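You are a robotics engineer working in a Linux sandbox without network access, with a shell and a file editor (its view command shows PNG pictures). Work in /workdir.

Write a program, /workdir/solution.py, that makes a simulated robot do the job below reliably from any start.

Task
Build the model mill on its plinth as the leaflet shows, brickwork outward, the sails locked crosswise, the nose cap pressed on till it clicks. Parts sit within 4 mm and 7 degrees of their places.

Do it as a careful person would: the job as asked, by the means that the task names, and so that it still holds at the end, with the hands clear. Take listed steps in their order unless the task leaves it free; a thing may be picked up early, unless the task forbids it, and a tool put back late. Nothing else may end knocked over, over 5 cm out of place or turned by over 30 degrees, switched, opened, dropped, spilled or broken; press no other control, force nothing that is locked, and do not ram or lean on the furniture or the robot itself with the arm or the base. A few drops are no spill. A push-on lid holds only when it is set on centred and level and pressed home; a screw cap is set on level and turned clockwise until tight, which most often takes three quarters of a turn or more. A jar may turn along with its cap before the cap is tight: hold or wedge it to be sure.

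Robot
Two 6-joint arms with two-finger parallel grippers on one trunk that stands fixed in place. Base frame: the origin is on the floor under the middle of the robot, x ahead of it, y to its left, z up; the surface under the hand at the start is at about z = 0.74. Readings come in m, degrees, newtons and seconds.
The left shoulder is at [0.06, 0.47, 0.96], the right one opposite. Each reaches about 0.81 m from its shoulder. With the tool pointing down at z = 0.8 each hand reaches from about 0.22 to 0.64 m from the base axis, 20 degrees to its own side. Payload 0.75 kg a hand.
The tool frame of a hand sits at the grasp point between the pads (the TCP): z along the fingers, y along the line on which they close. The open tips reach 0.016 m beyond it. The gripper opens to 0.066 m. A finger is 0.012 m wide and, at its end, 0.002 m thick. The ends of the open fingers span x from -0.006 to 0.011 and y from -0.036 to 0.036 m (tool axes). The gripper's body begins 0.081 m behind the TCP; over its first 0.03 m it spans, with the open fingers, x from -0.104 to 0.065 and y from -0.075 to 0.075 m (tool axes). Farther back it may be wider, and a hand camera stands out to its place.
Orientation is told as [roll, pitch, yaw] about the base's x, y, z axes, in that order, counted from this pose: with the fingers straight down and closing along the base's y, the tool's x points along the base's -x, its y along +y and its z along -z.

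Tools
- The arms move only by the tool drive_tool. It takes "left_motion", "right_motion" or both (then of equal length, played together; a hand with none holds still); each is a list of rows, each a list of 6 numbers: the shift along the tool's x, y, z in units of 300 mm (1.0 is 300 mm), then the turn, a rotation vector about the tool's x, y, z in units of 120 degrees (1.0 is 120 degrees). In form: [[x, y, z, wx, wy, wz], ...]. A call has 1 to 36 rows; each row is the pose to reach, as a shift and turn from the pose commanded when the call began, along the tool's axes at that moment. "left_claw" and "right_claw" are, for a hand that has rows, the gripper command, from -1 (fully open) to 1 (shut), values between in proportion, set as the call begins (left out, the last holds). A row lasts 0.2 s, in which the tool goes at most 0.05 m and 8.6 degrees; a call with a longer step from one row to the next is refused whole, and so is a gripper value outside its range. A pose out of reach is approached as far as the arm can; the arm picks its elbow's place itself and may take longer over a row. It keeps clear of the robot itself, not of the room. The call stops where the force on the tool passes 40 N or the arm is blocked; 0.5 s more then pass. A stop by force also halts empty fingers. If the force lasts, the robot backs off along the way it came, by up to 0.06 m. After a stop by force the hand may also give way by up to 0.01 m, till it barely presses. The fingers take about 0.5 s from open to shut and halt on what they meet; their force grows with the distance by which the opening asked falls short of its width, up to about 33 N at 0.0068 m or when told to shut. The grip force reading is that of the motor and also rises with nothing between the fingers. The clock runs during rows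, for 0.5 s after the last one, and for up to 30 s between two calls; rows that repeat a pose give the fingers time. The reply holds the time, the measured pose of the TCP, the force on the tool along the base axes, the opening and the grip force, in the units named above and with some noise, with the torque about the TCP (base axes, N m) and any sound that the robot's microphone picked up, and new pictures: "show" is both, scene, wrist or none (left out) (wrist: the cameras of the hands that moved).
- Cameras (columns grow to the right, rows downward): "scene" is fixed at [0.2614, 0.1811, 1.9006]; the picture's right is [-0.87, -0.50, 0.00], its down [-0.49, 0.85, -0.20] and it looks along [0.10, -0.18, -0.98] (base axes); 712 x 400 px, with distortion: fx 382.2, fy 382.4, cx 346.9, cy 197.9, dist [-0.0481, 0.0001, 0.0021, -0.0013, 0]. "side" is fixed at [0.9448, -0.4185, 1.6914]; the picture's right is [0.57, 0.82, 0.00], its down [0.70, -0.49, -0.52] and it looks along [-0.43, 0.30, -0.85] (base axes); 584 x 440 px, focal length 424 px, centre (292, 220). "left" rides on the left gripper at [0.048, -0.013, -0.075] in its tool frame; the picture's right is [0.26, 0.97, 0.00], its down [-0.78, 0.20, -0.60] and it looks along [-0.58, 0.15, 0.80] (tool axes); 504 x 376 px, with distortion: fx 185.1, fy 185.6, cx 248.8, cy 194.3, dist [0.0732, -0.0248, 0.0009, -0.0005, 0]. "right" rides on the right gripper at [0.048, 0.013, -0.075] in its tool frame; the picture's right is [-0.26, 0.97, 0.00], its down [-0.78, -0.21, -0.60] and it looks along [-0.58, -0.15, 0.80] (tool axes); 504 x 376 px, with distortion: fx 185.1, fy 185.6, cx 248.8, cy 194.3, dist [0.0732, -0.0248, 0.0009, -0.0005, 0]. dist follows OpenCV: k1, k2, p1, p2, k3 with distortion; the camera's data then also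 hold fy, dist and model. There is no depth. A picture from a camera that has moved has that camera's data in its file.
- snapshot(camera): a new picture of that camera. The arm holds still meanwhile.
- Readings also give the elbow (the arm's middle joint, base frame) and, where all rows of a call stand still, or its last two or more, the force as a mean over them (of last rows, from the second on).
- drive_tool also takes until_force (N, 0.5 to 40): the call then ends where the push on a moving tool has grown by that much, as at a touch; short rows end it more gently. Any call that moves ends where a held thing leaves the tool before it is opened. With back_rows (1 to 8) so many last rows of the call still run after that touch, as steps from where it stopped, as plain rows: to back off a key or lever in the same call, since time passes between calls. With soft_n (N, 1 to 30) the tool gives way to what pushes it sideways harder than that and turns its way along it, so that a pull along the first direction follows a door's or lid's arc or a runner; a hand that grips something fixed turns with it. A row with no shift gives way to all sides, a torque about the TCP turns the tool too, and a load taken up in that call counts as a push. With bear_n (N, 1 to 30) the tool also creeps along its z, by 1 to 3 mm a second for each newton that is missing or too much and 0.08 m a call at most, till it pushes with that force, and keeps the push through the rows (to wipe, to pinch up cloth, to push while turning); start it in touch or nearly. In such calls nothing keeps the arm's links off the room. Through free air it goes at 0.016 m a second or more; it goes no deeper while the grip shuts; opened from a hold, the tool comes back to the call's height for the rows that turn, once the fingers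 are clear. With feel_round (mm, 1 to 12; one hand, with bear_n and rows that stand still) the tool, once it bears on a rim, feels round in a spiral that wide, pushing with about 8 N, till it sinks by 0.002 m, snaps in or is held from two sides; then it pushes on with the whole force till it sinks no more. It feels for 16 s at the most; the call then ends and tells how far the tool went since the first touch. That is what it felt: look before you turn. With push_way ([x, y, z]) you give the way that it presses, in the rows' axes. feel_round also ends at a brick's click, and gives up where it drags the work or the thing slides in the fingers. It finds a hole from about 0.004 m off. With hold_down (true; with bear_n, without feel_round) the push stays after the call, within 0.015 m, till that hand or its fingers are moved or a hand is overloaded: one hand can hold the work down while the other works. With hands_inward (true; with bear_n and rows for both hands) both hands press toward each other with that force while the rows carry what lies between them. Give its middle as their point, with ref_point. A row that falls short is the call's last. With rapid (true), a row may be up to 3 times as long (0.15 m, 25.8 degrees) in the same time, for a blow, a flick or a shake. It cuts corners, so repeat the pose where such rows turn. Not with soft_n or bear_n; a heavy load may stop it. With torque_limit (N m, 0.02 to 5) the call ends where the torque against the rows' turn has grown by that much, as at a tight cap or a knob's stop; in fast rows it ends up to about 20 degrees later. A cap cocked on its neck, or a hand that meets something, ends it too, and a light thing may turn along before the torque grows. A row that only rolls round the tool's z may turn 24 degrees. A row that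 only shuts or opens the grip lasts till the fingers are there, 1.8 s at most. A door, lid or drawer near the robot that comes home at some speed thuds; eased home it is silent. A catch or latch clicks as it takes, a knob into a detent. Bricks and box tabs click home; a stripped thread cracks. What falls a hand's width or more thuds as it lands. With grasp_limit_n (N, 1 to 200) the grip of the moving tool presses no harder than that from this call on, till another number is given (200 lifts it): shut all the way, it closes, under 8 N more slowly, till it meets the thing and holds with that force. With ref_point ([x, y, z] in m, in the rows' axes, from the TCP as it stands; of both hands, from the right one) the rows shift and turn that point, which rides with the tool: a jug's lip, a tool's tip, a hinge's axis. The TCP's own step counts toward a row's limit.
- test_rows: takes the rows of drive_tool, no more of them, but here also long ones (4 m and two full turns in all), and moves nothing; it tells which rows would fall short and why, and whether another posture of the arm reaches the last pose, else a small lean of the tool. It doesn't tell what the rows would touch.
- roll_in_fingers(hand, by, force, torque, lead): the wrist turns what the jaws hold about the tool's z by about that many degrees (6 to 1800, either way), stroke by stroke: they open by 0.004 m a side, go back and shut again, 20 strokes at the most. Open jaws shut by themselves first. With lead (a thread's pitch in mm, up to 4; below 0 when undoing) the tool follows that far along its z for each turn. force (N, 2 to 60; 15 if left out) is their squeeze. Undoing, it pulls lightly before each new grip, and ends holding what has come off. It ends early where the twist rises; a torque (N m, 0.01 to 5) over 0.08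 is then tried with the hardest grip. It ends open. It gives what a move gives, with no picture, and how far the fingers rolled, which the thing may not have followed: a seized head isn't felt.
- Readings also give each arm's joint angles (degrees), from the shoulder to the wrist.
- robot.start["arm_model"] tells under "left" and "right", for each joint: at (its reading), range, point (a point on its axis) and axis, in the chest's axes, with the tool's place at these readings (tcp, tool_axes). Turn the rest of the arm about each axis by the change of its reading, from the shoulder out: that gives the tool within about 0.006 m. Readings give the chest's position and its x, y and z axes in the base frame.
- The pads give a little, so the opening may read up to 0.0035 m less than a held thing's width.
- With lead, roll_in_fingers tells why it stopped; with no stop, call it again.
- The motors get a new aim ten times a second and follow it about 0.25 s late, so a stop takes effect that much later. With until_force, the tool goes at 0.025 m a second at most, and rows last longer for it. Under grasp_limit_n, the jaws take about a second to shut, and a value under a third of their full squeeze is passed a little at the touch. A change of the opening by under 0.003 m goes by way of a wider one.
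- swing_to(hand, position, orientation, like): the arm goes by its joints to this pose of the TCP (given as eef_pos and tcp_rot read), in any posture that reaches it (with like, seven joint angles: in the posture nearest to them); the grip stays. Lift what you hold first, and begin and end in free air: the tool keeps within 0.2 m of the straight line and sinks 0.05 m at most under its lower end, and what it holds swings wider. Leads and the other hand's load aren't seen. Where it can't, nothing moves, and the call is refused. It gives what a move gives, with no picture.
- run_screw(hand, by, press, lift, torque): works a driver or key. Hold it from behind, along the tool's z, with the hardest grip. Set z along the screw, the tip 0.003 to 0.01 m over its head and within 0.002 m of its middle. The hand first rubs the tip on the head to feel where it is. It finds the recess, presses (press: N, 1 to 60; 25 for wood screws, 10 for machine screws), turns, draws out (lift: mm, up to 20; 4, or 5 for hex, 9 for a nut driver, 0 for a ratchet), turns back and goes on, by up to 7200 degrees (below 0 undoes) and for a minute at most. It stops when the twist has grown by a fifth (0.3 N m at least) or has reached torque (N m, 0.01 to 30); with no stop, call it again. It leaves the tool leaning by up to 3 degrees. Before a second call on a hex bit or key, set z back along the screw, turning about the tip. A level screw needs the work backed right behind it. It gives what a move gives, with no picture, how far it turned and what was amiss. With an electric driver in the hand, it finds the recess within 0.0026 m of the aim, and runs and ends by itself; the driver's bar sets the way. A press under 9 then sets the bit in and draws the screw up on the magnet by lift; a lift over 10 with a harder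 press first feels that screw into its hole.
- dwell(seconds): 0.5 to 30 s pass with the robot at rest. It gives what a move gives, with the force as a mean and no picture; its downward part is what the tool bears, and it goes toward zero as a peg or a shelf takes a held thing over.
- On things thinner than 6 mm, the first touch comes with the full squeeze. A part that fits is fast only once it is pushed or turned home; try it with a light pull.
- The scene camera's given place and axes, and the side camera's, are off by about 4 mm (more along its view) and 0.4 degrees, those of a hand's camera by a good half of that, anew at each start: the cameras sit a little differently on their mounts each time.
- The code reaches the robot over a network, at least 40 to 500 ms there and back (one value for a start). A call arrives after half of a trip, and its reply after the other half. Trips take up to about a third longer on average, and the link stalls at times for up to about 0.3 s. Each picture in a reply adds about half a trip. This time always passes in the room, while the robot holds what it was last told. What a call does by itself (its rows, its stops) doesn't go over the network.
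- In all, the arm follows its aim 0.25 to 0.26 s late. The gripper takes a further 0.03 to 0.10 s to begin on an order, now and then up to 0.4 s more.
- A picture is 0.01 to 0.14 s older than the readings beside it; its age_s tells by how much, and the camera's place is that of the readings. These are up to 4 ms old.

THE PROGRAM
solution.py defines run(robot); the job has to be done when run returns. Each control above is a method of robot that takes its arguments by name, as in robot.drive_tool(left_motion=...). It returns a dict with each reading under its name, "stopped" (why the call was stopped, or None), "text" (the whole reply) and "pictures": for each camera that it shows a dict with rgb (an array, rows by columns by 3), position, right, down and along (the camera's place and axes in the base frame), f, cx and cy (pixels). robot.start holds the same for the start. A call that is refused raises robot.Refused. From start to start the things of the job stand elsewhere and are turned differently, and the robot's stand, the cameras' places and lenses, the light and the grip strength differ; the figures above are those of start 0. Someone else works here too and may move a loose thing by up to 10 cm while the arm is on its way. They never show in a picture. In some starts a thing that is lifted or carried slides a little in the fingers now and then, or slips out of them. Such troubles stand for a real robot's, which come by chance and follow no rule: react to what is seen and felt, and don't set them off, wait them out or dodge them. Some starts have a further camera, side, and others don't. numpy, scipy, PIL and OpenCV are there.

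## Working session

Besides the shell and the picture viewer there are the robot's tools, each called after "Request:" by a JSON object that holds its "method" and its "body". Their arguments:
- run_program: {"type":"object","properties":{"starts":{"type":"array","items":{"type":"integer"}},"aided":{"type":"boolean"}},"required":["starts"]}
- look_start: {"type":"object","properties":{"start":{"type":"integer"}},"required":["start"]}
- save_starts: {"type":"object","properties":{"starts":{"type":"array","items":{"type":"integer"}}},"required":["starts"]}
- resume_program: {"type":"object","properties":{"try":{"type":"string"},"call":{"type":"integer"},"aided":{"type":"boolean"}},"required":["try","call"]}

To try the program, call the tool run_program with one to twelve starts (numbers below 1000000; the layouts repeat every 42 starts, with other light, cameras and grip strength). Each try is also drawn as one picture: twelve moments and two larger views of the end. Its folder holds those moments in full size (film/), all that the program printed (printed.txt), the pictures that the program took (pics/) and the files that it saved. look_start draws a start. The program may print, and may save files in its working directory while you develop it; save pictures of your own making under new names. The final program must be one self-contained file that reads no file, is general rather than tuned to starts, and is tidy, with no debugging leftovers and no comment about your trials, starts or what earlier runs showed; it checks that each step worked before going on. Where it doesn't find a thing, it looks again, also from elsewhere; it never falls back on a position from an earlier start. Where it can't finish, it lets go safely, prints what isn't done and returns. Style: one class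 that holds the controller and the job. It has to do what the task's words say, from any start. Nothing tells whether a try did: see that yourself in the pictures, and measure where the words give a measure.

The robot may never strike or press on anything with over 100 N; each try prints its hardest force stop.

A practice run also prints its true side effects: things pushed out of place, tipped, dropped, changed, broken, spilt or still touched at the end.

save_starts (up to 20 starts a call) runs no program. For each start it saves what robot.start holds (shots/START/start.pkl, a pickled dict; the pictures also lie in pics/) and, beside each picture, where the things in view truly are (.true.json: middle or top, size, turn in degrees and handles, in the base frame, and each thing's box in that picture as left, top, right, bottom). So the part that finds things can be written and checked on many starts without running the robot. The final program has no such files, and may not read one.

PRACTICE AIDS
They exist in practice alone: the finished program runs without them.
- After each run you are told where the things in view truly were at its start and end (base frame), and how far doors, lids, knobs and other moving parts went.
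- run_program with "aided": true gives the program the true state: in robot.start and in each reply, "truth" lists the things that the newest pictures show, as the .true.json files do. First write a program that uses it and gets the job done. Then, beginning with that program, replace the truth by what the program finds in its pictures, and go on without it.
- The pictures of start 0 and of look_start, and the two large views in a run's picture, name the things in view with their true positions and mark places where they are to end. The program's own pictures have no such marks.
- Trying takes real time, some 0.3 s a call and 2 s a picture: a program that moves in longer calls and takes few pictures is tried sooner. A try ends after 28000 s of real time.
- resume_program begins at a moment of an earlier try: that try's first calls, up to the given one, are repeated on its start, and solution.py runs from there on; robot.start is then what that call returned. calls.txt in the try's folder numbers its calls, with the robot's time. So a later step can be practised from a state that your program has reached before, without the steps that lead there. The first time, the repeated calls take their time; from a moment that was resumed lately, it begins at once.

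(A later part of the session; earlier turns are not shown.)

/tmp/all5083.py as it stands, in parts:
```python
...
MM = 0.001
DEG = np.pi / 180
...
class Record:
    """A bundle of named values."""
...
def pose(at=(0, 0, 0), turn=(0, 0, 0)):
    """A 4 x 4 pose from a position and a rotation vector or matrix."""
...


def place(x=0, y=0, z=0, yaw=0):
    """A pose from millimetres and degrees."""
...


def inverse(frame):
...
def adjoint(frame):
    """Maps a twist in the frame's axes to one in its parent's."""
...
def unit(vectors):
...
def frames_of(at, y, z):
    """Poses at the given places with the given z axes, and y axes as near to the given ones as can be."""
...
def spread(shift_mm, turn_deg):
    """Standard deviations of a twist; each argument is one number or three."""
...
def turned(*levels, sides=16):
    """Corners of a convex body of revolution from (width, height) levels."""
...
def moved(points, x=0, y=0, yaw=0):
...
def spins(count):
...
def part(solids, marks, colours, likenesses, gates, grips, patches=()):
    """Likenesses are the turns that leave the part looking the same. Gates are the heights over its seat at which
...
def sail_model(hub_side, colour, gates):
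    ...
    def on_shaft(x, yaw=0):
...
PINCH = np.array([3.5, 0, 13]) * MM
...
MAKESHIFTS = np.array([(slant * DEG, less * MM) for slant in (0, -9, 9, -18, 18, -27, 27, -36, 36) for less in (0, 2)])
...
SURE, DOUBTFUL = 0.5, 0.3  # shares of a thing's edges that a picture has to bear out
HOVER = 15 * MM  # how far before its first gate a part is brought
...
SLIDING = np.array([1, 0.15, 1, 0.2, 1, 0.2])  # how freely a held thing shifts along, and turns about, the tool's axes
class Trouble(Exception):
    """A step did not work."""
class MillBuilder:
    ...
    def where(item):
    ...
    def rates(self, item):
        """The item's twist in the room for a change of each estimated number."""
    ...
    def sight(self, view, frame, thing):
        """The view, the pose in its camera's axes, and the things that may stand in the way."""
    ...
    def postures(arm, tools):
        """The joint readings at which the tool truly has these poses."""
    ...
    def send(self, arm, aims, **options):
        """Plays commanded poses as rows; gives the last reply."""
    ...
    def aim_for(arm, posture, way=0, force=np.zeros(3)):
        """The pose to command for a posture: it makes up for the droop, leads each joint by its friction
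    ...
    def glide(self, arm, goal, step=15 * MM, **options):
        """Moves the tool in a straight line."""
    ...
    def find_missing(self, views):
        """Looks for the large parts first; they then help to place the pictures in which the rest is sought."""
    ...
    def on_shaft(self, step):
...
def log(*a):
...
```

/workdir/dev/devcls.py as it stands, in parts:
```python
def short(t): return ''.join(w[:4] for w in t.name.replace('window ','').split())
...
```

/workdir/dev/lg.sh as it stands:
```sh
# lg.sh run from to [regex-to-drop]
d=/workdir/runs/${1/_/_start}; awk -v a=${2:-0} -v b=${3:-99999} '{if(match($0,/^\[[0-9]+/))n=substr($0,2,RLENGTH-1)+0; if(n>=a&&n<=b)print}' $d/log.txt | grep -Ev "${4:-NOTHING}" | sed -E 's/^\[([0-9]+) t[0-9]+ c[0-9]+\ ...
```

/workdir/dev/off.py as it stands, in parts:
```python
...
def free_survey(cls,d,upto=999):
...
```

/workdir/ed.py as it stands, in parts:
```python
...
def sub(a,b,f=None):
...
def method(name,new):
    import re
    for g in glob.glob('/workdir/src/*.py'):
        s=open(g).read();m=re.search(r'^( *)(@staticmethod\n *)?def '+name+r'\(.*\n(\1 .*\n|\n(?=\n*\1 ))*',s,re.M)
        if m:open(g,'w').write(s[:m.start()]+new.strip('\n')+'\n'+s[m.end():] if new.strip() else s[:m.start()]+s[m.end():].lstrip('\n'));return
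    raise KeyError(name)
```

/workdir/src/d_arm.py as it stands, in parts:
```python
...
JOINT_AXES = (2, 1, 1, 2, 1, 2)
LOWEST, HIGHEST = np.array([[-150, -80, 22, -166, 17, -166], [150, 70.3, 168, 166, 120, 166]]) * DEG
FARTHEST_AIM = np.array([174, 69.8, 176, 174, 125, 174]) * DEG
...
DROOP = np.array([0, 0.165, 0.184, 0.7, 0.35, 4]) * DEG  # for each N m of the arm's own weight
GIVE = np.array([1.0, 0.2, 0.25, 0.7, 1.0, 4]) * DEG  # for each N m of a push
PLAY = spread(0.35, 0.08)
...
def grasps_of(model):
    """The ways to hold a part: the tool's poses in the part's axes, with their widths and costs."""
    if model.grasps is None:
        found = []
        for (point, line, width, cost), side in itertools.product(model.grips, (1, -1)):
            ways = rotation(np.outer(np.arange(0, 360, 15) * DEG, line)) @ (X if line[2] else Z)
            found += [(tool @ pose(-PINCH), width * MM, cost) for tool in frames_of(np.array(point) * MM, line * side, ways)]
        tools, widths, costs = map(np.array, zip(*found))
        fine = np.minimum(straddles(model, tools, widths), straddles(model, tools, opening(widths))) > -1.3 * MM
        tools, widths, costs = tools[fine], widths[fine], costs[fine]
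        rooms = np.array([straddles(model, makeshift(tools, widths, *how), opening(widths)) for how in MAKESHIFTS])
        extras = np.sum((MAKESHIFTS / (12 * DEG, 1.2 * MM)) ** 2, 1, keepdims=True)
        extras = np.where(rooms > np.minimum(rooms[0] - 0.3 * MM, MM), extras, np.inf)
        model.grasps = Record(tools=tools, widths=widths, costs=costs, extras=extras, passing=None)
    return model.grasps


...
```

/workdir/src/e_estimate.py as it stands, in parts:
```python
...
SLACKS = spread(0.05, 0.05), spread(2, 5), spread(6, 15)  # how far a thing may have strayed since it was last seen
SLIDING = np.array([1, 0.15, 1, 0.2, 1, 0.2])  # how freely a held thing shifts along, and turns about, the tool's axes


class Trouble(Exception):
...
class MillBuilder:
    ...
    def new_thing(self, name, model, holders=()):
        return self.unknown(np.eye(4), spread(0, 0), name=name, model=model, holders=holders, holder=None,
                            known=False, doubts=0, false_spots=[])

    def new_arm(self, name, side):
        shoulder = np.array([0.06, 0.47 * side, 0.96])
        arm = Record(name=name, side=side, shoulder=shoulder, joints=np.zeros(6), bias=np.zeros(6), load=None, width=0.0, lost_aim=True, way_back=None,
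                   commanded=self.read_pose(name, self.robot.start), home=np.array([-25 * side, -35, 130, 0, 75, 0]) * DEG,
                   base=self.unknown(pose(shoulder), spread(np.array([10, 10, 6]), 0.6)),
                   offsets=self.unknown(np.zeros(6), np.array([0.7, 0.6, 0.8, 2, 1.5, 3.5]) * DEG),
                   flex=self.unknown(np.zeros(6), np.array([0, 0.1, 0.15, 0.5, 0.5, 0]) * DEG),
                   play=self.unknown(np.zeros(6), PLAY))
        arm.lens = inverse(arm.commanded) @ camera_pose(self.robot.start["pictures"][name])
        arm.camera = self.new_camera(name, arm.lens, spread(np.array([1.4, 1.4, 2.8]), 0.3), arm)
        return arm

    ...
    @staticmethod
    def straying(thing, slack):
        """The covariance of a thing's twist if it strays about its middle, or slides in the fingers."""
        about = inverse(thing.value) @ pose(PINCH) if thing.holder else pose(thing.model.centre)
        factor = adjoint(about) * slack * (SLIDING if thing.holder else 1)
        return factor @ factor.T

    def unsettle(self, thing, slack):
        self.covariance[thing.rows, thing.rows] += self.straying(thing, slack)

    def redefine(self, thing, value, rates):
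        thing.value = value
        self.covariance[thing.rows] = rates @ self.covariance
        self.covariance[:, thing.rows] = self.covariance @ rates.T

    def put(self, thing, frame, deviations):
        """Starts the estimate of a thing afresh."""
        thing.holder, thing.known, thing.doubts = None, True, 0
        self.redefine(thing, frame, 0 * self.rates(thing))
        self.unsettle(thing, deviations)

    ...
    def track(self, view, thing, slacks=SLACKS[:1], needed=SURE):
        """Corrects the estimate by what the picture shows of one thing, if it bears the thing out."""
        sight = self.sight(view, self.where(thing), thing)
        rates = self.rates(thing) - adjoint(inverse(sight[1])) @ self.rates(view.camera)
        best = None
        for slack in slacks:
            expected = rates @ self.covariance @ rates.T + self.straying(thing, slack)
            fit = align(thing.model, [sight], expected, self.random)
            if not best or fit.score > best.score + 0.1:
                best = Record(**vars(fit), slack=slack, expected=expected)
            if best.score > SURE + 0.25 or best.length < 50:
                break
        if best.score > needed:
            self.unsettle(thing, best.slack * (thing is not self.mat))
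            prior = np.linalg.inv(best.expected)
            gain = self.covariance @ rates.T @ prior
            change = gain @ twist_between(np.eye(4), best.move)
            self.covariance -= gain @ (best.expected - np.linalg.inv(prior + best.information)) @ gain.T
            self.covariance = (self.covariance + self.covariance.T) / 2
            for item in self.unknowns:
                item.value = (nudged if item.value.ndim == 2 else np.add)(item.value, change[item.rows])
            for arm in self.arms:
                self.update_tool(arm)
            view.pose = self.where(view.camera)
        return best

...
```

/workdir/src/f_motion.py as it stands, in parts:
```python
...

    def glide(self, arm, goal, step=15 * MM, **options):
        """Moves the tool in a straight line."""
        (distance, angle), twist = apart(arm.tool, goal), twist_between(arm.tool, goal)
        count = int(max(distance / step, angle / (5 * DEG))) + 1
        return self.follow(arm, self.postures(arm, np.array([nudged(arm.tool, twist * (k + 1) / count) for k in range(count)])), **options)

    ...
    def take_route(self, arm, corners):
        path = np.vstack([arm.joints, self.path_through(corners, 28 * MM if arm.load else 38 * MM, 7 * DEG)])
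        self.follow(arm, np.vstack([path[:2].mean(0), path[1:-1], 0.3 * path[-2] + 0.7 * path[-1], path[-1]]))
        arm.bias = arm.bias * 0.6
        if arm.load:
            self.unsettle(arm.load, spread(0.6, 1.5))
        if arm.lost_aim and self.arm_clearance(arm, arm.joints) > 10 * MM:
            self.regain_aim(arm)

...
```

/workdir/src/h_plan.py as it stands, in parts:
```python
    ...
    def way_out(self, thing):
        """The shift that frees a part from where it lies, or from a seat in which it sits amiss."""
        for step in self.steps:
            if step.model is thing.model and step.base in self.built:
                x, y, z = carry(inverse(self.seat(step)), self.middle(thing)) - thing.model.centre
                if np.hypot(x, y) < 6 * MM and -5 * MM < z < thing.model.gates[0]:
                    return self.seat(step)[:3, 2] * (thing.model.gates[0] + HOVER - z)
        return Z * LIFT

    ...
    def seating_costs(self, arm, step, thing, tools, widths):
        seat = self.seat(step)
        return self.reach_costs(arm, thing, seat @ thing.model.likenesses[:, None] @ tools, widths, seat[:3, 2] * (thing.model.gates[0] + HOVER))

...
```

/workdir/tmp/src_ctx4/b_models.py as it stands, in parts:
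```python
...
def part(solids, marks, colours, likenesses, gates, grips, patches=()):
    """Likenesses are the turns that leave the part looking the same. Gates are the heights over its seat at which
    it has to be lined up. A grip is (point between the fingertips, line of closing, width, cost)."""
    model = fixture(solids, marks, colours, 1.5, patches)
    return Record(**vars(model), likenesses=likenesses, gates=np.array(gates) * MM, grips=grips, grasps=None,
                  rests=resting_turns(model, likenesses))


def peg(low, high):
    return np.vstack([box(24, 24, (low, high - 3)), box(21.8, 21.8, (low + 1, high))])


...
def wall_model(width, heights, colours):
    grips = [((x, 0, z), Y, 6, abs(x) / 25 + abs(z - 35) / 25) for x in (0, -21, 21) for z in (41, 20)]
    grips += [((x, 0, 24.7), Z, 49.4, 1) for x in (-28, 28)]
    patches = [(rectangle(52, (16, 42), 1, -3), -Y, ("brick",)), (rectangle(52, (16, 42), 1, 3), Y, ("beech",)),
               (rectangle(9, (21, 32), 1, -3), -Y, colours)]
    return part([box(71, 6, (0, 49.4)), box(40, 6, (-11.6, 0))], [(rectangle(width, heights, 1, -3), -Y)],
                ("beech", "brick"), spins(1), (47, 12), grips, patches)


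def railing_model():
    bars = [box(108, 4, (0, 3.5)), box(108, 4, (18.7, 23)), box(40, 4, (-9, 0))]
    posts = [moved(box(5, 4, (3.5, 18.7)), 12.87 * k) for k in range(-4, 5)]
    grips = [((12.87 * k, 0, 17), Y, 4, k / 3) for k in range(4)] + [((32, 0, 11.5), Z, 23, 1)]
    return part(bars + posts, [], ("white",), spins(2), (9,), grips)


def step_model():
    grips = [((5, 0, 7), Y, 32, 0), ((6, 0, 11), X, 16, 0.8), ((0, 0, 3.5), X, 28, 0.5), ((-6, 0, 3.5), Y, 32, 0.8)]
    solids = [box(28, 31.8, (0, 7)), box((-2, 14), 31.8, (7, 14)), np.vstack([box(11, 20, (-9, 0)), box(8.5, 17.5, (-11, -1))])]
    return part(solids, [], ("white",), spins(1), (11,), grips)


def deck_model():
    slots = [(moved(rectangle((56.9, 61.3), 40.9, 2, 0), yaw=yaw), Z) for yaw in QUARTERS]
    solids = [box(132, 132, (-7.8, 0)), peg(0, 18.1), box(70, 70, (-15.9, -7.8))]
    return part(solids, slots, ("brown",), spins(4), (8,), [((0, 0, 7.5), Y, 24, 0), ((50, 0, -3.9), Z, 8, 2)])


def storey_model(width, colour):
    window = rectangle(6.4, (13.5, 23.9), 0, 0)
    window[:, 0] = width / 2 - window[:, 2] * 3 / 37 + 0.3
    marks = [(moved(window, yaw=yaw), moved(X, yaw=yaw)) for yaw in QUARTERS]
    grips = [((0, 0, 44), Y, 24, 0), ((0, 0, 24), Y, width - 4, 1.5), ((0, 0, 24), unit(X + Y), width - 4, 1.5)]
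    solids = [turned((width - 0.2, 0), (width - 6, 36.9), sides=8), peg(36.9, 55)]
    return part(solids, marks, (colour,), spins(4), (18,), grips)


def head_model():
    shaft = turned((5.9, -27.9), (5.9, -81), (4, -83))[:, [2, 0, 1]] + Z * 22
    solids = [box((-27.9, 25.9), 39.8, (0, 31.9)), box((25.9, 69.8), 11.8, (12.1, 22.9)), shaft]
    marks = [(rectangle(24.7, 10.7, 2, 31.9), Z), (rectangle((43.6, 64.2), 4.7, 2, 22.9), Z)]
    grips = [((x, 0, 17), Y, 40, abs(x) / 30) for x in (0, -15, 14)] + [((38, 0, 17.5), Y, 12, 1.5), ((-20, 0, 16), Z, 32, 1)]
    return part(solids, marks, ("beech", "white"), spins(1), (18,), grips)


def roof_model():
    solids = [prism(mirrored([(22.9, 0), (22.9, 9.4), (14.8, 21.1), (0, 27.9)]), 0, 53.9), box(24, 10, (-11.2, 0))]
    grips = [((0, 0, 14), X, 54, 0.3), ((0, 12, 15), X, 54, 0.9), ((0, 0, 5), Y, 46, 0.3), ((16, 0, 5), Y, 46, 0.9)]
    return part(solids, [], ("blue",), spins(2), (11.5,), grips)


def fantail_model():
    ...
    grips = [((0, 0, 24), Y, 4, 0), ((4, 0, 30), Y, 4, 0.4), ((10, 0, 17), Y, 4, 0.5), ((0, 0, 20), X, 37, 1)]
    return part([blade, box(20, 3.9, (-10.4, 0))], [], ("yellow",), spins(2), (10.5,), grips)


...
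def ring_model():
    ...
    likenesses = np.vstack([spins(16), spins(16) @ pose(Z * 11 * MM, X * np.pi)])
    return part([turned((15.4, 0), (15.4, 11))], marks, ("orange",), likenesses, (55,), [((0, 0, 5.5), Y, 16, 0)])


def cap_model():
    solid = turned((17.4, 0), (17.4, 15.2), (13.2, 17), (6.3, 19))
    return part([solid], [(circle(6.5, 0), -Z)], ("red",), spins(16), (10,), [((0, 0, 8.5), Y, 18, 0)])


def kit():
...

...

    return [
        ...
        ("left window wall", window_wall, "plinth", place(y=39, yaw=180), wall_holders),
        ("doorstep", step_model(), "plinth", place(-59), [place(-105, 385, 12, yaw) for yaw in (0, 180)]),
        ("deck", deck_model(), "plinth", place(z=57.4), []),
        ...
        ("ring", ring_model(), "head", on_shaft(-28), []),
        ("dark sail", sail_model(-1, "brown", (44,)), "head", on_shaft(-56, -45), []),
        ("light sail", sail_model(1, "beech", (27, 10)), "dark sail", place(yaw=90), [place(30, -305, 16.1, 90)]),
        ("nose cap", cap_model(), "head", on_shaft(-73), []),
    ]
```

```bash
cd /workdir; bash dev/lg.sh 019_36 634 724 'look' | cut -c1-75 | paste - - | head -20;  bash dev/lg.sh 019_31 134 232 'look' | cut -c1-75 | paste - - | head -20
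```

```text
634 took gap 3 3 [-.1 .4 -2.2 -5.1 .2 -5]	634 fit back railing right [37.2 56.5 50.6 41.8 45.5 99.9]
652 lined [.7 -.1 12.3 -.1 -.1 0] F [7.1 5.3 -.7] gap 3	653 pushed [.9 .2 8.7 -.3 -.4 .2] F [-6.2 -3.6 1.2] gap 3
656 lined [-.6 1 11 0 0 .1] F [2.9 2.5 -.9] gap 3	657 pushed [.3 -.4 8.9 -.4 -.3 0] F [3.4 .9 .1] gap 3
659 lined [-.8 .6 11.1 0 .2 0] F [1 -.1 -1.3] gap 3	660 pushed [-.6 .5 6.4 .2 -.3 -.1] F [-3.9 -2.2 2.3] gap 3
661 pushed [.7 -2.2 6 -.5 -.4 .2] F [6.5 5.2 .5] gap 3	667 lined [-.7 .3 11.2 -.2 0 .2] F [4.1 2.7 -1.1] gap 3
668 pushed [.4 .3 9.2 -.4 -.4 .4] F [-10 -7.6 1] gap 3	672 lined [-.3 -.2 12.4 -.1 -.3 -.1] F [7.2 5.9 -.9] gap 3
673 pushed [-.2 -1.2 9.1 -.3 -.1 .3] F [-.6 -1 .4] gap 3	677 lined [-1.7 -.4 12.5 0 .2 -.1] F [-1.2 .6 -.3] gap 3
678 pushed [-.3 -.9 6.4 -.2 -.3 -.3] F [5.6 4.4 -.9] gap 3	679 pushed [-.1 -.5 6.8 -.3 -.4 0] F [3.2 2.3 .7] gap 3
685 lined [-.6 -.1 11.3 .2 0 -.1] F [3.5 2.3 -1.2] gap 3	686 pushed [.1 -1.5 8.4 -.2 -.1 -.2] F [-7.1 -4.6 1.7] gap 3
690 lined [0 -.6 15.1 -.4 -.1 .3] F [-6.3 -4.9 .2] gap 3	691 pushed [-.4 -.5 8.5 0 -.1 -.1] F [-4.9 -3.1 .8] gap 3
695 lined [-1.2 .7 9.6 .3 0 -.2] F [.3 .1 -1.3] gap 3	696 pushed [-.8 0 8.5 -.1 .1 0] F [-8.2 -6.6 .1] gap 3
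701 lined [-1.8 .1 11.3 -.2 .1 0] F [.4 -.8 -1.2] gap 3	702 pushed [-.7 .2 8.6 -.2 -.3 0] F [6.1 3.4 1.5] gap 3
703 lined [-.8 .7 11.3 0 -.1 .1] F [1.1 1.1 -2] gap 3	704 pushed [-1.2 -.2 8.1 -.3 -.1 0] F [-4.7 -2.7 .3] gap 3
708 lined [-1.2 -.2 8.8 .2 .1 -.2] F [2.8 1.4 -1.5] gap 3	709 pushed [.4 -2.2 8.1 -.5 -.4 0] F [5.4 4.6 .7] gap 3
717 lined [.3 -.7 15.8 -.1 -.4 0] F [4.8 5.3 0] gap 3	718 pushed [-1.3 -.3 10.2 -.2 -.1 -.1] F [-5.8 -3.7 .9] gap 3
722 lined [-.5 2.9 10.3 .2 .1 .1] F [-2.3 -1.7 -1] gap 3	723 pushed [-.1 1 8.5 -.3 -.1 .1] F [-4.1 -3.4 .9] gap 3
723 TROUBLE the back railing does not go in add/fit/fit/pass_gate	724 STEP back railing
724 fit back railing right [37.4 57.8 48.1 41.2 47 100.5]	
134 took gap 5.7 5 [.9 0 -.5 8.7 4.2 .3]	134 fit right window wall left [-61.4 66.4 34.8 43 63.9 -75.1]
148 lined [.7 -.5 52.4 -.1 -.1 0] F [-3.6 6.4 -1.3] gap 5	149 pushed [2.2 -1.2 46.7 -.2 -.6 -.1] F [2.2 -5 3.1] gap 5
152 lined [.3 .7 48 .2 0 -.1] F [-.5 2.6 -.8] gap 5	153 pushed [-.3 1.6 41.5 0 .1 .2] F [-2.6 7.8 -2.6] gap 5
159 lined [.4 .3 14.6 -.1 .1 .1] F [-3.5 7 .2] gap 5	160 pushed [1.4 -1.3 11.6 0 -.6 -.2] F [-1.9 3 2.3] gap 5
163 lined [.3 .8 13.2 .1 .1 -.1] F [1.5 -3.6 -1] gap 5	164 pushed [1.1 -.8 11.6 -.4 -.3 0] F [3.2 -7.6 2.3] gap 5
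165 lined [.3 .3 13.5 0 -.1 0] F [.7 .3 -.9] gap 5	166 pushed [1.3 -.3 11.6 -.2 -.5 .1] F [-1.1 2.1 1] gap 5
174 lined [.4 0 14.7 -.2 .1 -.1] F [.2 1.3 -.6] gap 5	175 pushed [.1 .7 11.1 .1 0 0] F [-2.5 5.1 .3] gap 5
178 lined [.6 .4 13.8 .1 -.1 0] F [5.4 -10.4 -1.4] gap 5	179 pushed [.9 -1.3 11.7 -.4 -.4 -.1] F [.3 -2.3 -.5] gap 5
183 lined [.6 .9 13.6 0 -.1 .1] F [5.7 -9.6 -1] gap 5	184 pushed [.4 -.3 11.5 -.1 -.5 -.3] F [-.9 1.9 -.3] gap 5
193 lined [.3 1.7 13.4 .1 -.1 -.1] F [7.2 -11.2 -1.5] gap 5	194 pushed [.5 0 11.5 -.4 -.1 0] F [-.3 4.5 -.5] gap 5
195 lined [.5 .1 14.8 0 .2 .1] F [.2 .8 -.8] gap 5	196 pushed [.5 -.5 11.8 0 -.1 0] F [1.3 -1.4 .3] gap 5
200 lined [.2 .6 15.8 -.1 0 0] F [4.4 -5.1 -.2] gap 5	201 pushed [1.2 -.9 11.4 -.2 -.3 -.1] F [4.5 -10.1 1.7] gap 5
208 lined [.4 .5 16.6 .1 0 .1] F [-3.5 8.4 -.1] gap 5	209 pushed [.6 -2.1 12.2 -.2 -.1 -.3] F [.5 .2 .1] gap 5
210 lined [.3 .7 14.4 .1 .1 .2] F [1.6 -3.8 -1.2] gap 5	211 pushed [1.3 -1 11.1 0 -.6 -.1] F [4.4 -7.3 2] gap 5
215 lined [.5 2 13.3 .1 -.1 .1] F [-4.1 6.6 -.1] gap 5	216 pushed [.5 1.1 11.1 0 -.2 .1] F [-3.9 7.2 .6] gap 5
226 lined [.4 .9 14.3 -.1 -.3 .4] F [5.3 -4.8 -1.4] gap 5	227 pushed [.5 .3 11.4 -.3 -.3 .2] F [6.7 -7.2 -1] gap 5
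231 lined [.6 -1.6 15.8 -.2 -.3 -.1] F [7.6 -9.5 -.7] gap 5	232 pushed [.5 -.8 12.5 -.1 -.6 0] F [-.9 8.1 0] gap 5
232 TROUBLE the right window wall does not go in add/fit/fit/pass_gate	
```

```bash
cd /workdir; for d in runs/019_start*; do echo -n "$d "; grep -h END $d/log.txt | tr '\n' ' '; python3 - <<E
import os,glob
f=sorted(glob.glob('$d/ov/*.jpg'));print(len(f),'pics real',int(os.path.getmtime('$d/log.txt')-os.path.getmtime(f[0])))
E
done; nproc; which gcc cc; python3 -c "import numpy,cv2,scipy,sys;print(numpy.__version__,cv2.__version__,scipy.__version__,sys.version)"; python3 -c "import numpy;numpy.show_config()" | grep -i -A3 '"blas"'
```

```text
runs/019_start1 [760 t2121 c848] END 9 dark sail 319 261 pics real 4071
runs/019_start3 [639 t1274 c119] END 6 deck 267 186 pics real 2522
runs/019_start31 [1000 t1988 c721] END 6 left railing 338 229 pics real 4312
runs/019_start36 [823 t1461 c221] END 7 back railing 283 210 pics real 3078
runs/019_start4 [91 t171 c114] END 0 plinth 239 35 pics real 717
runs/019_start5 [922 t1856 c289] END 9 dark sail 281 287 pics real 3761
runs/019_start6 [270 t518 c128] END 5 head 263 99 pics real 1401
runs/019_start7 [763 t1105 c163] END 5 deck 265 177 pics real 2667
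runs/019_start8 [536 t914 c159] END 7 roof 271 191 pics real 2120
runs/019_start9 [749 t1232 c221] END 8 left railing 267 228 pics real 2679
2
2.3.5 4.12.0 1.16.1 3.13.15 (main, Aug  5 2026, 12:25:43) [GCC 15.3.0]
    "blas": {
      "name": "scipy-openblas",
      "found": true,
      "version": "0.3.30",which: no gcc in (/usr/local/sbin:/usr/local/bin:/usr/sbin:/usr/bin:/sbin:/bin)
which: no cc in (/usr/local/sbin:/usr/local/bin:/usr/sbin:/usr/bin:/sbin:/bin)
numpy/__config__.py:155: UserWarning: Install `pyyaml` for better output
  warnings.warn("Install `pyyaml` for better output", stacklevel=1)
```

```bash
cd /workdir; bash dev/lg.sh 019_5 489 680 'look|F \[.*gap [0-9.]*$' | sed -E 's/F \[[^]]*\] //' | cut -c1-120 | head -48; bash dev/lg.sh 019_5 853 930 'look' | cut -c1-120 | head -30
```

```text
489 took gap 13.9 13.9 [2.1 -.7 .2 -.5 -.1 .2]
489 fit ring left [-73.3 43.5 83.3 96.7 78 142.7]
506 saw [.4 -1 52.4 .1 .4 0] gap 13.8 base [.8 -.2 0 .1 -.5 .2]
508 saw [2.1 -.9 50.5 -1.4 .1 0] gap 13.8 base [.9 -.2 -.1 .1 -.7 .5]
511 seen [1.4 -1.8 -1.6 -.7 .2 0] gap 13.8 base [1.7 -.5 -.5 0 -.7 .7]
516 left [0 -.4 .9 -.9 -1.5 0] base [2 -.9 -.2 .1 -.4 1.1]
516 DONE ring
516 STEP dark sail
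521 inspect dark sail .79 [.5 .2 0 -1.3 .1 -.1] at [163.9 -375.4 10.9] up [0 0 1]
521 take right dark sail cost .7 w 16 slant 0 at [0 0 -5] dir [-.3 0 -1]
537 took gap 15.1 15.1 [-2.1 .1 .6 -2.9 -.7 .7]
537 fit dark sail right [74.1 33.7 94.2 -99 62.3 -3.8]
553 saw [-.3 .5 39.4 0 .3 0] gap 15.1 base [0 -.1 .1 -.2 .1 0]
556 seen [-.1 -.4 1.8 2.2 1.4 0] gap 15.1 base [1.4 -.5 .3 -2.3 .9 -2.1]
561 left [-.6 -.6 1.8 3.8 -3.4 0] base [.4 .7 .2 -.6 .2 -2.3]
561 TROUBLE the dark sail does not sit in its place add/fit/fit
561 STEP dark sail
565 inspect dark sail .79 [-.5 .2 -.2 -.6 -.9 .2] at [-37.3 2.4 203.3] up [.7 .7 -.1]
565 take left dark sail cost 1 w 16 slant 0 at [0 0 -5] dir [-.5 0 -.9]
579 took gap 15.2 15.2 [-.4 -.2 -1.5 -.9 .1 .7]
579 fit dark sail left [-74.5 49.4 56.2 65.5 90.1 123]
591 saw [-.4 -.8 42.4 -.3 -.3 0] gap 15.2 base [-.4 0 .1 0 .1 -.1]
593 saw [2 -.4 39.3 -.5 0 0] gap 15.2 base [-.3 0 0 .1 .1 -.1]
596 seen [1.6 .6 .6 -.3 -.4 0] gap 15.2 base [.5 0 .1 0 .2 .2]
601 left [-.5 -.7 2 2.7 -3.6 0] base [.2 -.6 0 -.1 .1 .5]
601 DONE dark sail
601 STEP light sail
601 take right light sail cost 1.9 w 16 slant 0 at [16 0 0] dir [-.5 0 -.9]
615 took gap 14.8 14.8 [1.2 -.2 -.7 -1.3 .3 0]
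615 fit light sail right [76.9 57.2 43.9 -75.9 97.6 -120.2]
633 saw [-12.4 .2 25.3 -2.1 3.4 7.1] gap 14.8 base [.3 .3 -1.8 4.9 .6 -1.5]
635 saw [-7.4 2 24.8 -1.4 -2 0] gap 14.8 base [.9 4.5 -6.6 2.5 2.4 -1.5]
646 saw [2.4 1.4 29.7 0 2.4 6.3] gap 14.8 base [1.1 10.6 -11.6 -.1 4.8 -2]
657 saw [-1.1 3.3 16.2 -6 3.7 6.5] gap 14.8 base [15.5 -2.5 -5.5 2.4 11.7 -8.7]
667 saw [2 -.6 5.1 0 -.1 .2] gap 14.8 base [22.9 -8.4 -6.5 2.5 12.9 -6.3]
670 seen [-2.2 -.4 -.8 1.9 3.2 22.9] gap 14.8 base [24.1 -4.6 -7.4 3.1 11.2 -29.5]
675 left [-5.9 -2.8 -6.9 -1.7 8.5 27.6] base [25.9 -1.4 -.5 8.1 14.5 -34.8]
675 TROUBLE the light sail does not sit in its place add/fit/fit
675 STEP light sail
   SOUND 678 heard: thud
679 inspect light sail .39 [0 0 0 0 0 0] at [-42.7 -21.7 215.9] up [.8 -.6 0]
679 TROUBLE the light sail is not where it was seen add/fetch/pick_up/inspect/inspect
679 STEP light sail
679 search light sail
853 took gap 17.3 17.3 [6.7 -1.7 1.9 .8 -5.4 -1.3]
853 fit nose cap right [65.8 21.1 113.8 -142.4 35.1 46.9]
866 lined [0 -.7 12.3 0 0 0] F [-.1 -2.1 -.8] gap 16.9
867 pushed [-.1 .2 5.5 0 .2 0] F [1 .2 0] gap 16.9
868 saw [-20.1 -18.9 -1.8 19.3 -25.2 0] F [1 .2 0] gap 16.9 base [-8.2 -1 -18.1 18.3 2.3 -20.8]
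869 home 3 [.3 1.5 -1.3 .1 .3 0] F [-.2 2.7 -.6] gap 16.9
871 seen [.7 2.2 -1.5 -.1 0 0] F [.6 .1 0] gap 16.9 base [-8.3 -1 -18.3 18.1 2.5 -20.5]
872 home 5 [-.7 .5 -3.1 .1 .1 0] F [-.4 .5 -.6] gap 16.9
874 seen [-.6 .5 -3.4 -.2 -.1 0] F [.8 -2.4 -.6] gap 16.9 base [-8.3 -1.1 -18.3 18.1 2.6 -20.3]
875 home 8 [-.3 .8 -5.7 0 .2 0] F [.8 2 .6] gap 16.9
877 seen [.2 1.3 -5.3 -.1 .3 0] F [.6 -.2 -.5] gap 16.9 base [-7.9 -1.4 -18.7 18.2 2.5 -20.1]
878 home 12 [0 1.3 -9.5 .2 .2 0] F [-.1 .2 -.6] gap 16.9
880 seen [.1 1.8 -9.2 .1 -.1 0] F [-1.2 -3 .2] gap 16.9 base [-7.7 -1.6 -18.9 18.3 2.8 -20]
881 home 16 [-.1 .4 -14.1 .1 .3 0] F [-1 -1.6 .1] gap 16.9
883 seen [.4 .5 -14.1 .1 .3 0] F [-.5 -3.3 .2] gap 16.9 base [-7.4 -1.8 -19.2 18.1 2.8 -20.1]
884 home 21 [.3 1.2 -19.1 .3 .1 0] F [.2 1.6 -1] gap 16.9
886 seen [.6 1.3 -18.8 .5 .1 0] F [-.8 -2 .3] gap 16.9 base [-7.3 -2.1 -19.5 17.9 2.9 -20.2]
887 home 27 [.7 1.1 -25.5 .2 .1 0] F [.3 -.7 -.1] gap 16.9
889 seen [.8 .5 -25.8 .3 .4 0] F [-.7 -3.3 -.6] gap 16.9 base [-7.1 -2.3 -19.8 17.7 2.9 -20.6]
   SOUND 891 heard: thud
894 left [1.4 1.7 -25.7 -.3 .5 0] base [-7.2 -2.4 -20 17.7 2.6 -20]
894 TROUBLE the nose cap does not sit in its place add/fit/fit
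894 STEP nose cap
898 inspect light sail .40 [0 0 0 0 0 0] at [-108.2 34.6 198.5] up [.5 -.7 .5]
898 search light sail
907 found .85 [-66.5 88 11.9] up [0 -.1 -1]
911 inspect nose cap .26 [0 0 0 0 0 0] at [-44 21 186.2] up [1 .3 .1]
911 TROUBLE the nose cap is not where it was seen add/fetch/pick_up/inspect/inspect
911 STEP nose cap
911 search nose cap
```

```bash
cd /workdir; bash dev/lg.sh 019_36 785 813 | cut -c1-130; bash dev/lg.sh 019_3 603 628 | cut -c1-130 | tail -8; python3 dev/calls.py 019_36 372 382;  bash dev/lg.sh 019_36 330 382 | cut -c1-80 | grep -v lined | tail -14
```

```text
785 look l deck:.85 righrail:.72
785 left [-.4 0 .3 2.6 .4 -1.1] base [.9 .1 .1 0 .1 .1]
785 DONE back railing
785 STEP left railing
785 take right front railing cost 6.3 w 4 slant 0 at [38.6 0 17] dir [-.7 0 -.7]
788 look r fronrail:.78
790 look r fronrail:.76
792 look r fronrail:.73
796 look r fronrail:.74
796 took gap 3.1 3.1 [.9 -.1 -.9 -1.8 .2 -1.7]
796 change pass [-109.4 -109.6 153] up [0 .1 1]
799 look r fronrail:.91
799 take left front railing cost 6.3 w 4 slant 0 at [0 0 17] dir [.5 0 -.9]
803 look l fronrail:.77
803 took gap 3.1 17.6 
803 TROUBLE the front railing is not where the hand is add/fetch/change_grasp/change_grasp/take/take
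805 STEP left railing
805 change pass [-109.4 -109.6 153] up [0 .1 1]
808 look r fronrail:.82
808 take left front railing cost 6.3 w 4 slant 0 at [0 0 17] dir [.5 0 -.9]
812 look l plin:.38 fronrail:.62
812 took gap 3.1 17.6 
812 TROUBLE the front railing is not where the hand is add/fetch/change_grasp/change_grasp/take/take
615 took gap 3.6 3.2 [2.6 1.6 -4.6 -4.7 8.7 -6.5]
615 change pass [-109.1 -112 93.4] up [.3 -.2 .9]
619 look r backrail:.88
619 take left back railing cost 6.4 w 4 slant 0 at [0 0 17] dir [.3 0 -1]
624 look l backrail:.77
627 look l backrail:.81
627 took gap 3.6 17.6 
627 TROUBLE the back railing is not where the hand is add/fetch/change_grasp/change_grasp/take/take
372 drive l 3 t672 482.2 103.8 822.5 J 55.5 41.0 94.3 -83.6 44.9 -59.6 F 8.0 -4.6 9.3 g4.8 
373 drive l 3 t673 482.2 104.0 822.4 J 55.4 41.0 94.4 -83.8 44.9 -59.4 F 4.6 0.0 10.7 g4.8 
374 drive l 8 t676 482.5 103.8 821.9 J 55.6 41.3 94.4 -84.5 45.3 -58.1 F -0.4 3.7 17.8 g4.9 
375 drive l 3 t677 482.1 103.8 822.1 J 55.4 40.9 94.4 -83.5 44.7 -59.9 F 7.8 -1.5 8.2 g4.9 
376 drive l 3 t679 482.0 104.1 822.1 J 55.4 40.9 94.4 -83.4 44.7 -59.8 F 8.1 -0.5 8.2 g4.9 
377 drive l 3 t680 482.0 104.3 822.0 J 55.4 41.0 94.4 -83.4 44.9 -59.7 F 8.2 -2.9 9.1 g4.9 
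378 drive l 3 t682 481.7 104.4 822.1 J 55.4 40.9 94.3 -83.1 44.8 -60.4 F 7.4 -1.4 8.3 g4.9 
379 snap left
380 snap right
381 drive l 9 t685 479.6 104.5 827.5 J 58.8 46.3 95.6 -100.4 59.5 -44.3 F -0.6 0.5 4.0 g5.3 stopped in row 6 
382 drive l 18 t690 472.4 75.2 883.3 J 41.3 50.6 43.8 7.1 85.3 -143.6 F 3.3 -3.2 -0.3 g4.7 
338 look r plin:.79 backwall:.81
343 pushed [-7.9 .6 24.2 .7 1.5 .1] F [-3.3 7.1 18.3] gap 4.9
348 pushed [-7.5 1.2 23.9 1.1 1.3 .4] F [-.9 4.3 15.7] gap 4.9
353 pushed [-7.7 1 23.3 1 1.5 .3] F [1.8 1.6 16.8] gap 4.9
358 look l doorwall:.44 plin:.84 backwall:.81
359 look r plin:.81 backwall:.82
364 pushed [-5.2 -1.1 24.1 .5 1.9 .9] F [-2.8 5.8 19.3] gap 5
369 pushed [-5.3 1.2 22 .8 1.5 .4] F [.5 2 16.6] gap 4.9
374 pushed [-5.1 1.4 21.7 .9 1.4 .2] F [-.4 3.7 17.8] gap 4.9
379 look l doorwall:.37 plin:.61 backwall:.71
380 look r plin:.76 backwall:.68
381 TROUBLE the left arm was stopped: stopped in row 6 (left hand): the force on
382 STEP left window wall
382 change pass [-94.1 33.6 150.4] up [-.1 -.9 .5]
```

```bash
cd /workdir; python3 dev/show.py 019_36 799o 803o 808o 812o 337o 338o; bash dev/lg.sh 019_36 325 338 | cut -c1-80; python3 dev/calls.py 019_36 797 804
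```

```text
325 look r plin:.82 backwall:.78
328 look l plin:.76 backwall:.82
329 look r plin:.82 backwall:.77
330 lined [1.1 .2 48.1 0 -.1 .1] F [1.1 -.4 -1.1] gap 4.8
331 pushed [-2.2 .5 44.8 .4 .5 -.1] F [-1.1 1.1 -.1] gap 4.8
332 pushed [-3.8 .3 42.7 .5 .7 0] F [7.5 -4.4 3.9] gap 4.8
337 look l plin:.79 backwall:.80
338 look r plin:.79 backwall:.81
797 drive l 18 t1406 250.6 380.3 1017.6 J 25.4 -34.8 129.7 -0.2 75.3 52.4 F -0.8 -1.0 -1.5 g65.9 
798 drive r 15 t1410 397.4 -92.3 920.7 J 33.5 36.3 72.2 40.8 81.8 57.3 F 3.2 2.4 -1.2 g3.1 
799 snap right
800 drive l 1 t1412 250.9 380.3 1018.0 J 25.3 -34.8 129.7 -0.1 75.2 52.4 F 1.9 -2.6 1.4 g17.6 
801 drive l 11 t1415 378.7 123.2 1012.3 J 52.3 7.0 94.4 -14.1 55.4 42.4 F -3.9 5.9 -1.6 g17.6 
802 drive l 8 t1417 349.6 -42.6 955.5 J 65.5 28.3 76.3 -20.9 45.6 36.8 F 0.2 1.2 -0.3 g17.6 
803 snap left
804 drive l 1 t1419 349.8 -42.7 955.9 J 65.5 28.3 76.3 -21.1 45.6 37.0 F 0.5 1.1 0.0 g17.6 
```

View /workdir/tmp/a.png

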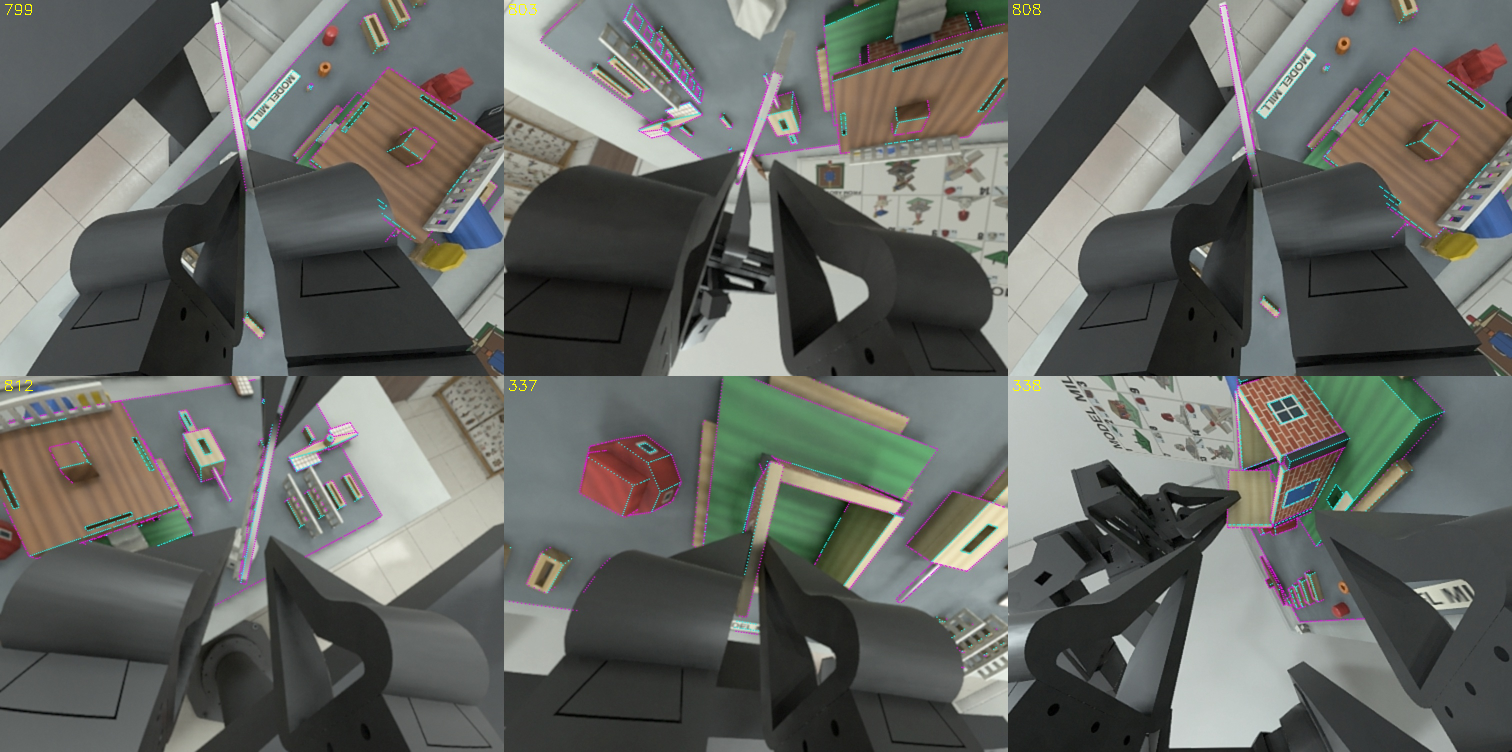

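```bash
cd /workdir; cp -r src tmp/src_ctx5; cat > tmp/edit1.py <<'E'
import sys;sys.path.insert(0,'/workdir')
from ed import *
# ---- arm
sub("[[-150, -80, 22,","[[-150, -29, 22,")
sub("home=np.array([-25 * side, -35, 130, 0, 75, 0])","home=np.array([-25 * side, -27, 122, 0, 75, 0])")
sub("GIVE = np.array([1.0, 0.2, 0.25, 0.7, 1.0, 4])","GIVE = np.array([1.1, 0.18, 0.2, 0.65, 1.2, 4])")
sub("""        extras = np.sum((MAKESHIFTS / (12 * DEG, 1.2 * MM)) ** 2, 1, keepdims=True)
""","""        extras = (MAKESHIFTS[:, :1] / np.where(widths > 20 * MM, 16 * DEG, 5 * DEG)) ** 2 + (MAKESHIFTS[:, 1:] / (1.2 * MM)) ** 2
""")
# ---- models
sub('''    """Likenesses are the turns that leave the part looking the same. Gates are the heights over its seat at which
    it has to be lined up. A grip is (point between the fingertips, line of closing, width, cost)."""''',
'''    """Likenesses are the turns that leave the part looking the same.
    A grip is (point between the fingertips, line of closing, width, cost)."""''')
sub("gates=np.array(gates) * MM, grips","gates=gates, entry=gates[0].height, grips")
sub('''def peg(low, high):''','''def gate(height, level=0, lean=(0, 0)):
    """A height over its seat at which a part has to be lined up, the level on the part that enters there,
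    and by how much the part is leant along its x and y, so that one corner enters first."""
    return Record(height=height * MM, level=level * MM, lean=np.array(lean) * DEG)


def peg(low, high):''')
sub("spins(1), (47, 12), grips","spins(1), [gate(47, 0, (4, 0)), gate(12, -12, (1.3, 3))], grips")
sub("spins(2), (9,), grips","spins(2), [gate(9, -9, (3, 3))], grips")
sub("spins(1), (11,), grips","spins(1), [gate(11, -11, (3, 2))], grips")
sub("spins(4), (8,), [","spins(4), [gate(8)], [")
sub("spins(4), (18,), grips","spins(4), [gate(18)], grips")
sub("spins(1), (18,), grips","spins(1), [gate(18)], grips")
sub("spins(2), (11.5,), grips","spins(2), [gate(11.5, -11.5, (2, 2))], grips")
sub("spins(2), (10.5,), grips","spins(2), [gate(10.5, -10.5, (2, 2))], grips")
sub("likenesses, (55,), [","likenesses, [gate(55)], [")
sub("spins(16), (10,), [","spins(16), [gate(10)], [")
sub('sail_model(-1, "brown", (44,))','sail_model(-1, "brown", [gate(44)])')
sub('sail_model(1, "beech", (27, 10)), "dark sail", place(yaw=90),','sail_model(1, "beech", [gate(27), gate(11.5)]), "head", on_shaft(-56, 45),')
sub('place(-59), [place','place(-58), [place')
sub("-5 * MM < z < thing.model.gates[0]:","-5 * MM < z < thing.model.entry:")
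sub("(thing.model.gates[0] + HOVER - z)","(thing.model.entry + HOVER - z)")
sub("seat[:3, 2] * (thing.model.gates[0] + HOVER))","seat[:3, 2] * (thing.model.entry + HOVER))")
method('seat','''
    def step_named(self, name):
        return next(step for step in self.steps if step.name == name)

    def seat(self, step):
        """Where the step's part belongs; the light sail goes crosswise to the dark one, however that has turned."""
        base = self.where(self.built[step.base]) if step.base in self.built else self.seat(self.step_named(step.base))
        seat = base @ step.seat
        if step.name == "light sail" and "dark sail" in self.built:
            return frames_of(seat[:3, 3], -self.built["dark sail"].value[:3, 0], seat[:3, 2])
        return seat
''')
# ---- estimate
sub('''SLIDING = np.array([1, 0.15, 1, 0.2, 1, 0.2])  # how freely a held thing shifts along, and turns about, the tool's axes
''','''SLIDING = np.array([1, 0.15, 1, 0.2, 1, 0.2])  # how freely a held thing shifts along, and turns about, the tool's axes
THREADED = np.array([0.1, 0.1, 1, 0.3, 0.3, 1])  # the same for a thing on the shaft, in its own axes
''')
sub("known=False, doubts=0, false_spots=[])","known=False, doubts=0, false_spots=[], base=None, freedom=1)")
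method('straying','''
    @staticmethod
    def straying(thing, slack):
        """Six twists by which a thing may have strayed about its middle, or slid in the fingers."""
        if thing.holder:
            return adjoint(inverse(thing.value) @ pose(PINCH)) * slack * SLIDING
        return adjoint(pose(thing.model.centre)) * slack * thing.freedom

    def sway(self, items, frame, twists):
        """Admits that the items may have moved as one, by twists in the axes of the frame."""
        factor = np.zeros((len(self.covariance), 6))
        for item in items:
            factor[item.rows] = adjoint(inverse(item.value) @ frame) @ twists
        self.covariance += factor @ factor.T

    def with_riders(self, thing):
        return [thing] + [rider for part in self.parts if part.base is thing for rider in self.with_riders(part)]
''')
method('unsettle','''
    def unsettle(self, thing, slack):
        self.sway(self.with_riders(thing), thing.value, self.straying(thing, slack))

    def unsettle_mat(self, millimetres):
        """The mat anchors the estimate, so if it was dragged, it is the robot and the cameras that moved."""
        twists = np.diag(spread(X + Y, 0.15 * Z)) * millimetres
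        self.sway([arm.base for arm in self.arms] + self.cameras, self.mat.value, twists)
''')
sub("thing.holder, thing.known, thing.doubts = None, True, 0","thing.holder, thing.known, thing.doubts, thing.freedom = None, True, 0, 1")
sub('''        best = None
        for slack in slacks:
            expected = rates @ self.covariance @ rates.T + self.straying(thing, slack)
''','''        sizes, eye = thing.model.high - thing.model.low, unit(inverse(sight[1])[:3, 3] - thing.model.centre)
        edge_on = sizes.min() < 0.15 * sizes.max() and abs(eye[sizes.argmin()]) < 0.3
        best = None
        for slack in slacks:
            strays = self.straying(thing, slack)
            expected = rates @ self.covariance @ rates.T + strays @ strays.T
''')
sub("if best.score > SURE + 0.25 or best.length < 50:","if best.score > SURE + 0.25 * (not edge_on) or best.length < 50:")
# ---- motion
method('follow','''
    def follow(self, arm, postures, forces=np.zeros(3)):
        """Goes through the postures, pushing with the given forces, and comes to rest in the last."""
        if not np.isfinite(postures).all():
            raise Trouble(f"the {arm.name} arm does not reach that far")
        ways = np.clip(np.diff(postures, axis=0, prepend=[arm.joints]) / (0.04 * DEG), -1, 1)
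        aims = [self.aim_for(arm, *row) for row in zip(postures, ways, np.broadcast_to(forces, (len(ways), 3)))]
        return self.send(arm, aims + [aims[-1], self.aim_for(arm, postures[-1])])
''')
sub("def glide(self, arm, goal, step=15 * MM, **options):","def glide(self, arm, goal, step=15 * MM):")
sub("for k in range(count)])), **options)","for k in range(count)])))")
E
python3 tmp/edit1.py && grep -n "gates\[0\]" src/*.py | cut -c1-80
cat > tmp/prof_search.py <<'E'
import sys;sys.path.insert(0,'/workdir/dev')
import off
from off import *
import cProfile,pstats
d='/workdir/runs/019_start'+sys.argv[1]
b=free_survey(MillBuilder,d,int(sys.argv[2]))
t=time.time();p=cProfile.Profile();p.enable();b.find_missing(b.views);p.disable();print(time.time()-t)
print(' '.join(f'{short(t)}:{t.score:.2f}'+'?'*(not t.known) for t in b.parts))
st=pstats.Stats(p);R=sorted(((v[3],v[0],k[2]) for k,v in st.stats.items() if 'all' in k[0]),reverse=True)[:22]
print(', '.join(f'{n} {c} {t:.1f}' for t,c,n in R))
E
python3 tmp/prof_search.py 9 72
```

```text
src/b_models.py:39:    return Record(**vars(model), likenesses=likenesses, gates
src/i_job.py:229:        hover, home = (self.seating(step, thing, height) for he
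src/i_job.py:234:        watching = self.face(watcher, carry(self.seat(step), Z 
36.69212770462036
backwall:0.86 righwall:0.79 doorwall:0.88 leftwall:0.60 door:0.76 deck:0.78 backrail:0.96 leftrail:0.90 righrail:0.83 fronrail:0.83 widestor:0.71 medistor:0.76 narrstor:0.72 head:0.80 fant:0.94 roof:0.90 ring:0.83 darksail:0.82 lighsail:0.97 nosecap:0.61
find_missing 1 36.7, find 21 34.3, identify 11 17.9, ways_to_lie 11 11.2, come_to_rest 1630 11.0, judge 103 10.4, ground 8170 10.1, likely_spots 20 9.8, align 316 8.9, top_of 11515 7.4, in_sight 11132 5.5, visible_edges 2762 3.2, rough_move 106 3.0, project 71363 2.8, guesses 11 2.5, study_again 1 2.4, study 30 2.3, track 213 2.3, find_edges 2886 2.3, hides 17992 1.9, edge_support 2836 1.8, paint_match 103 1.8
```

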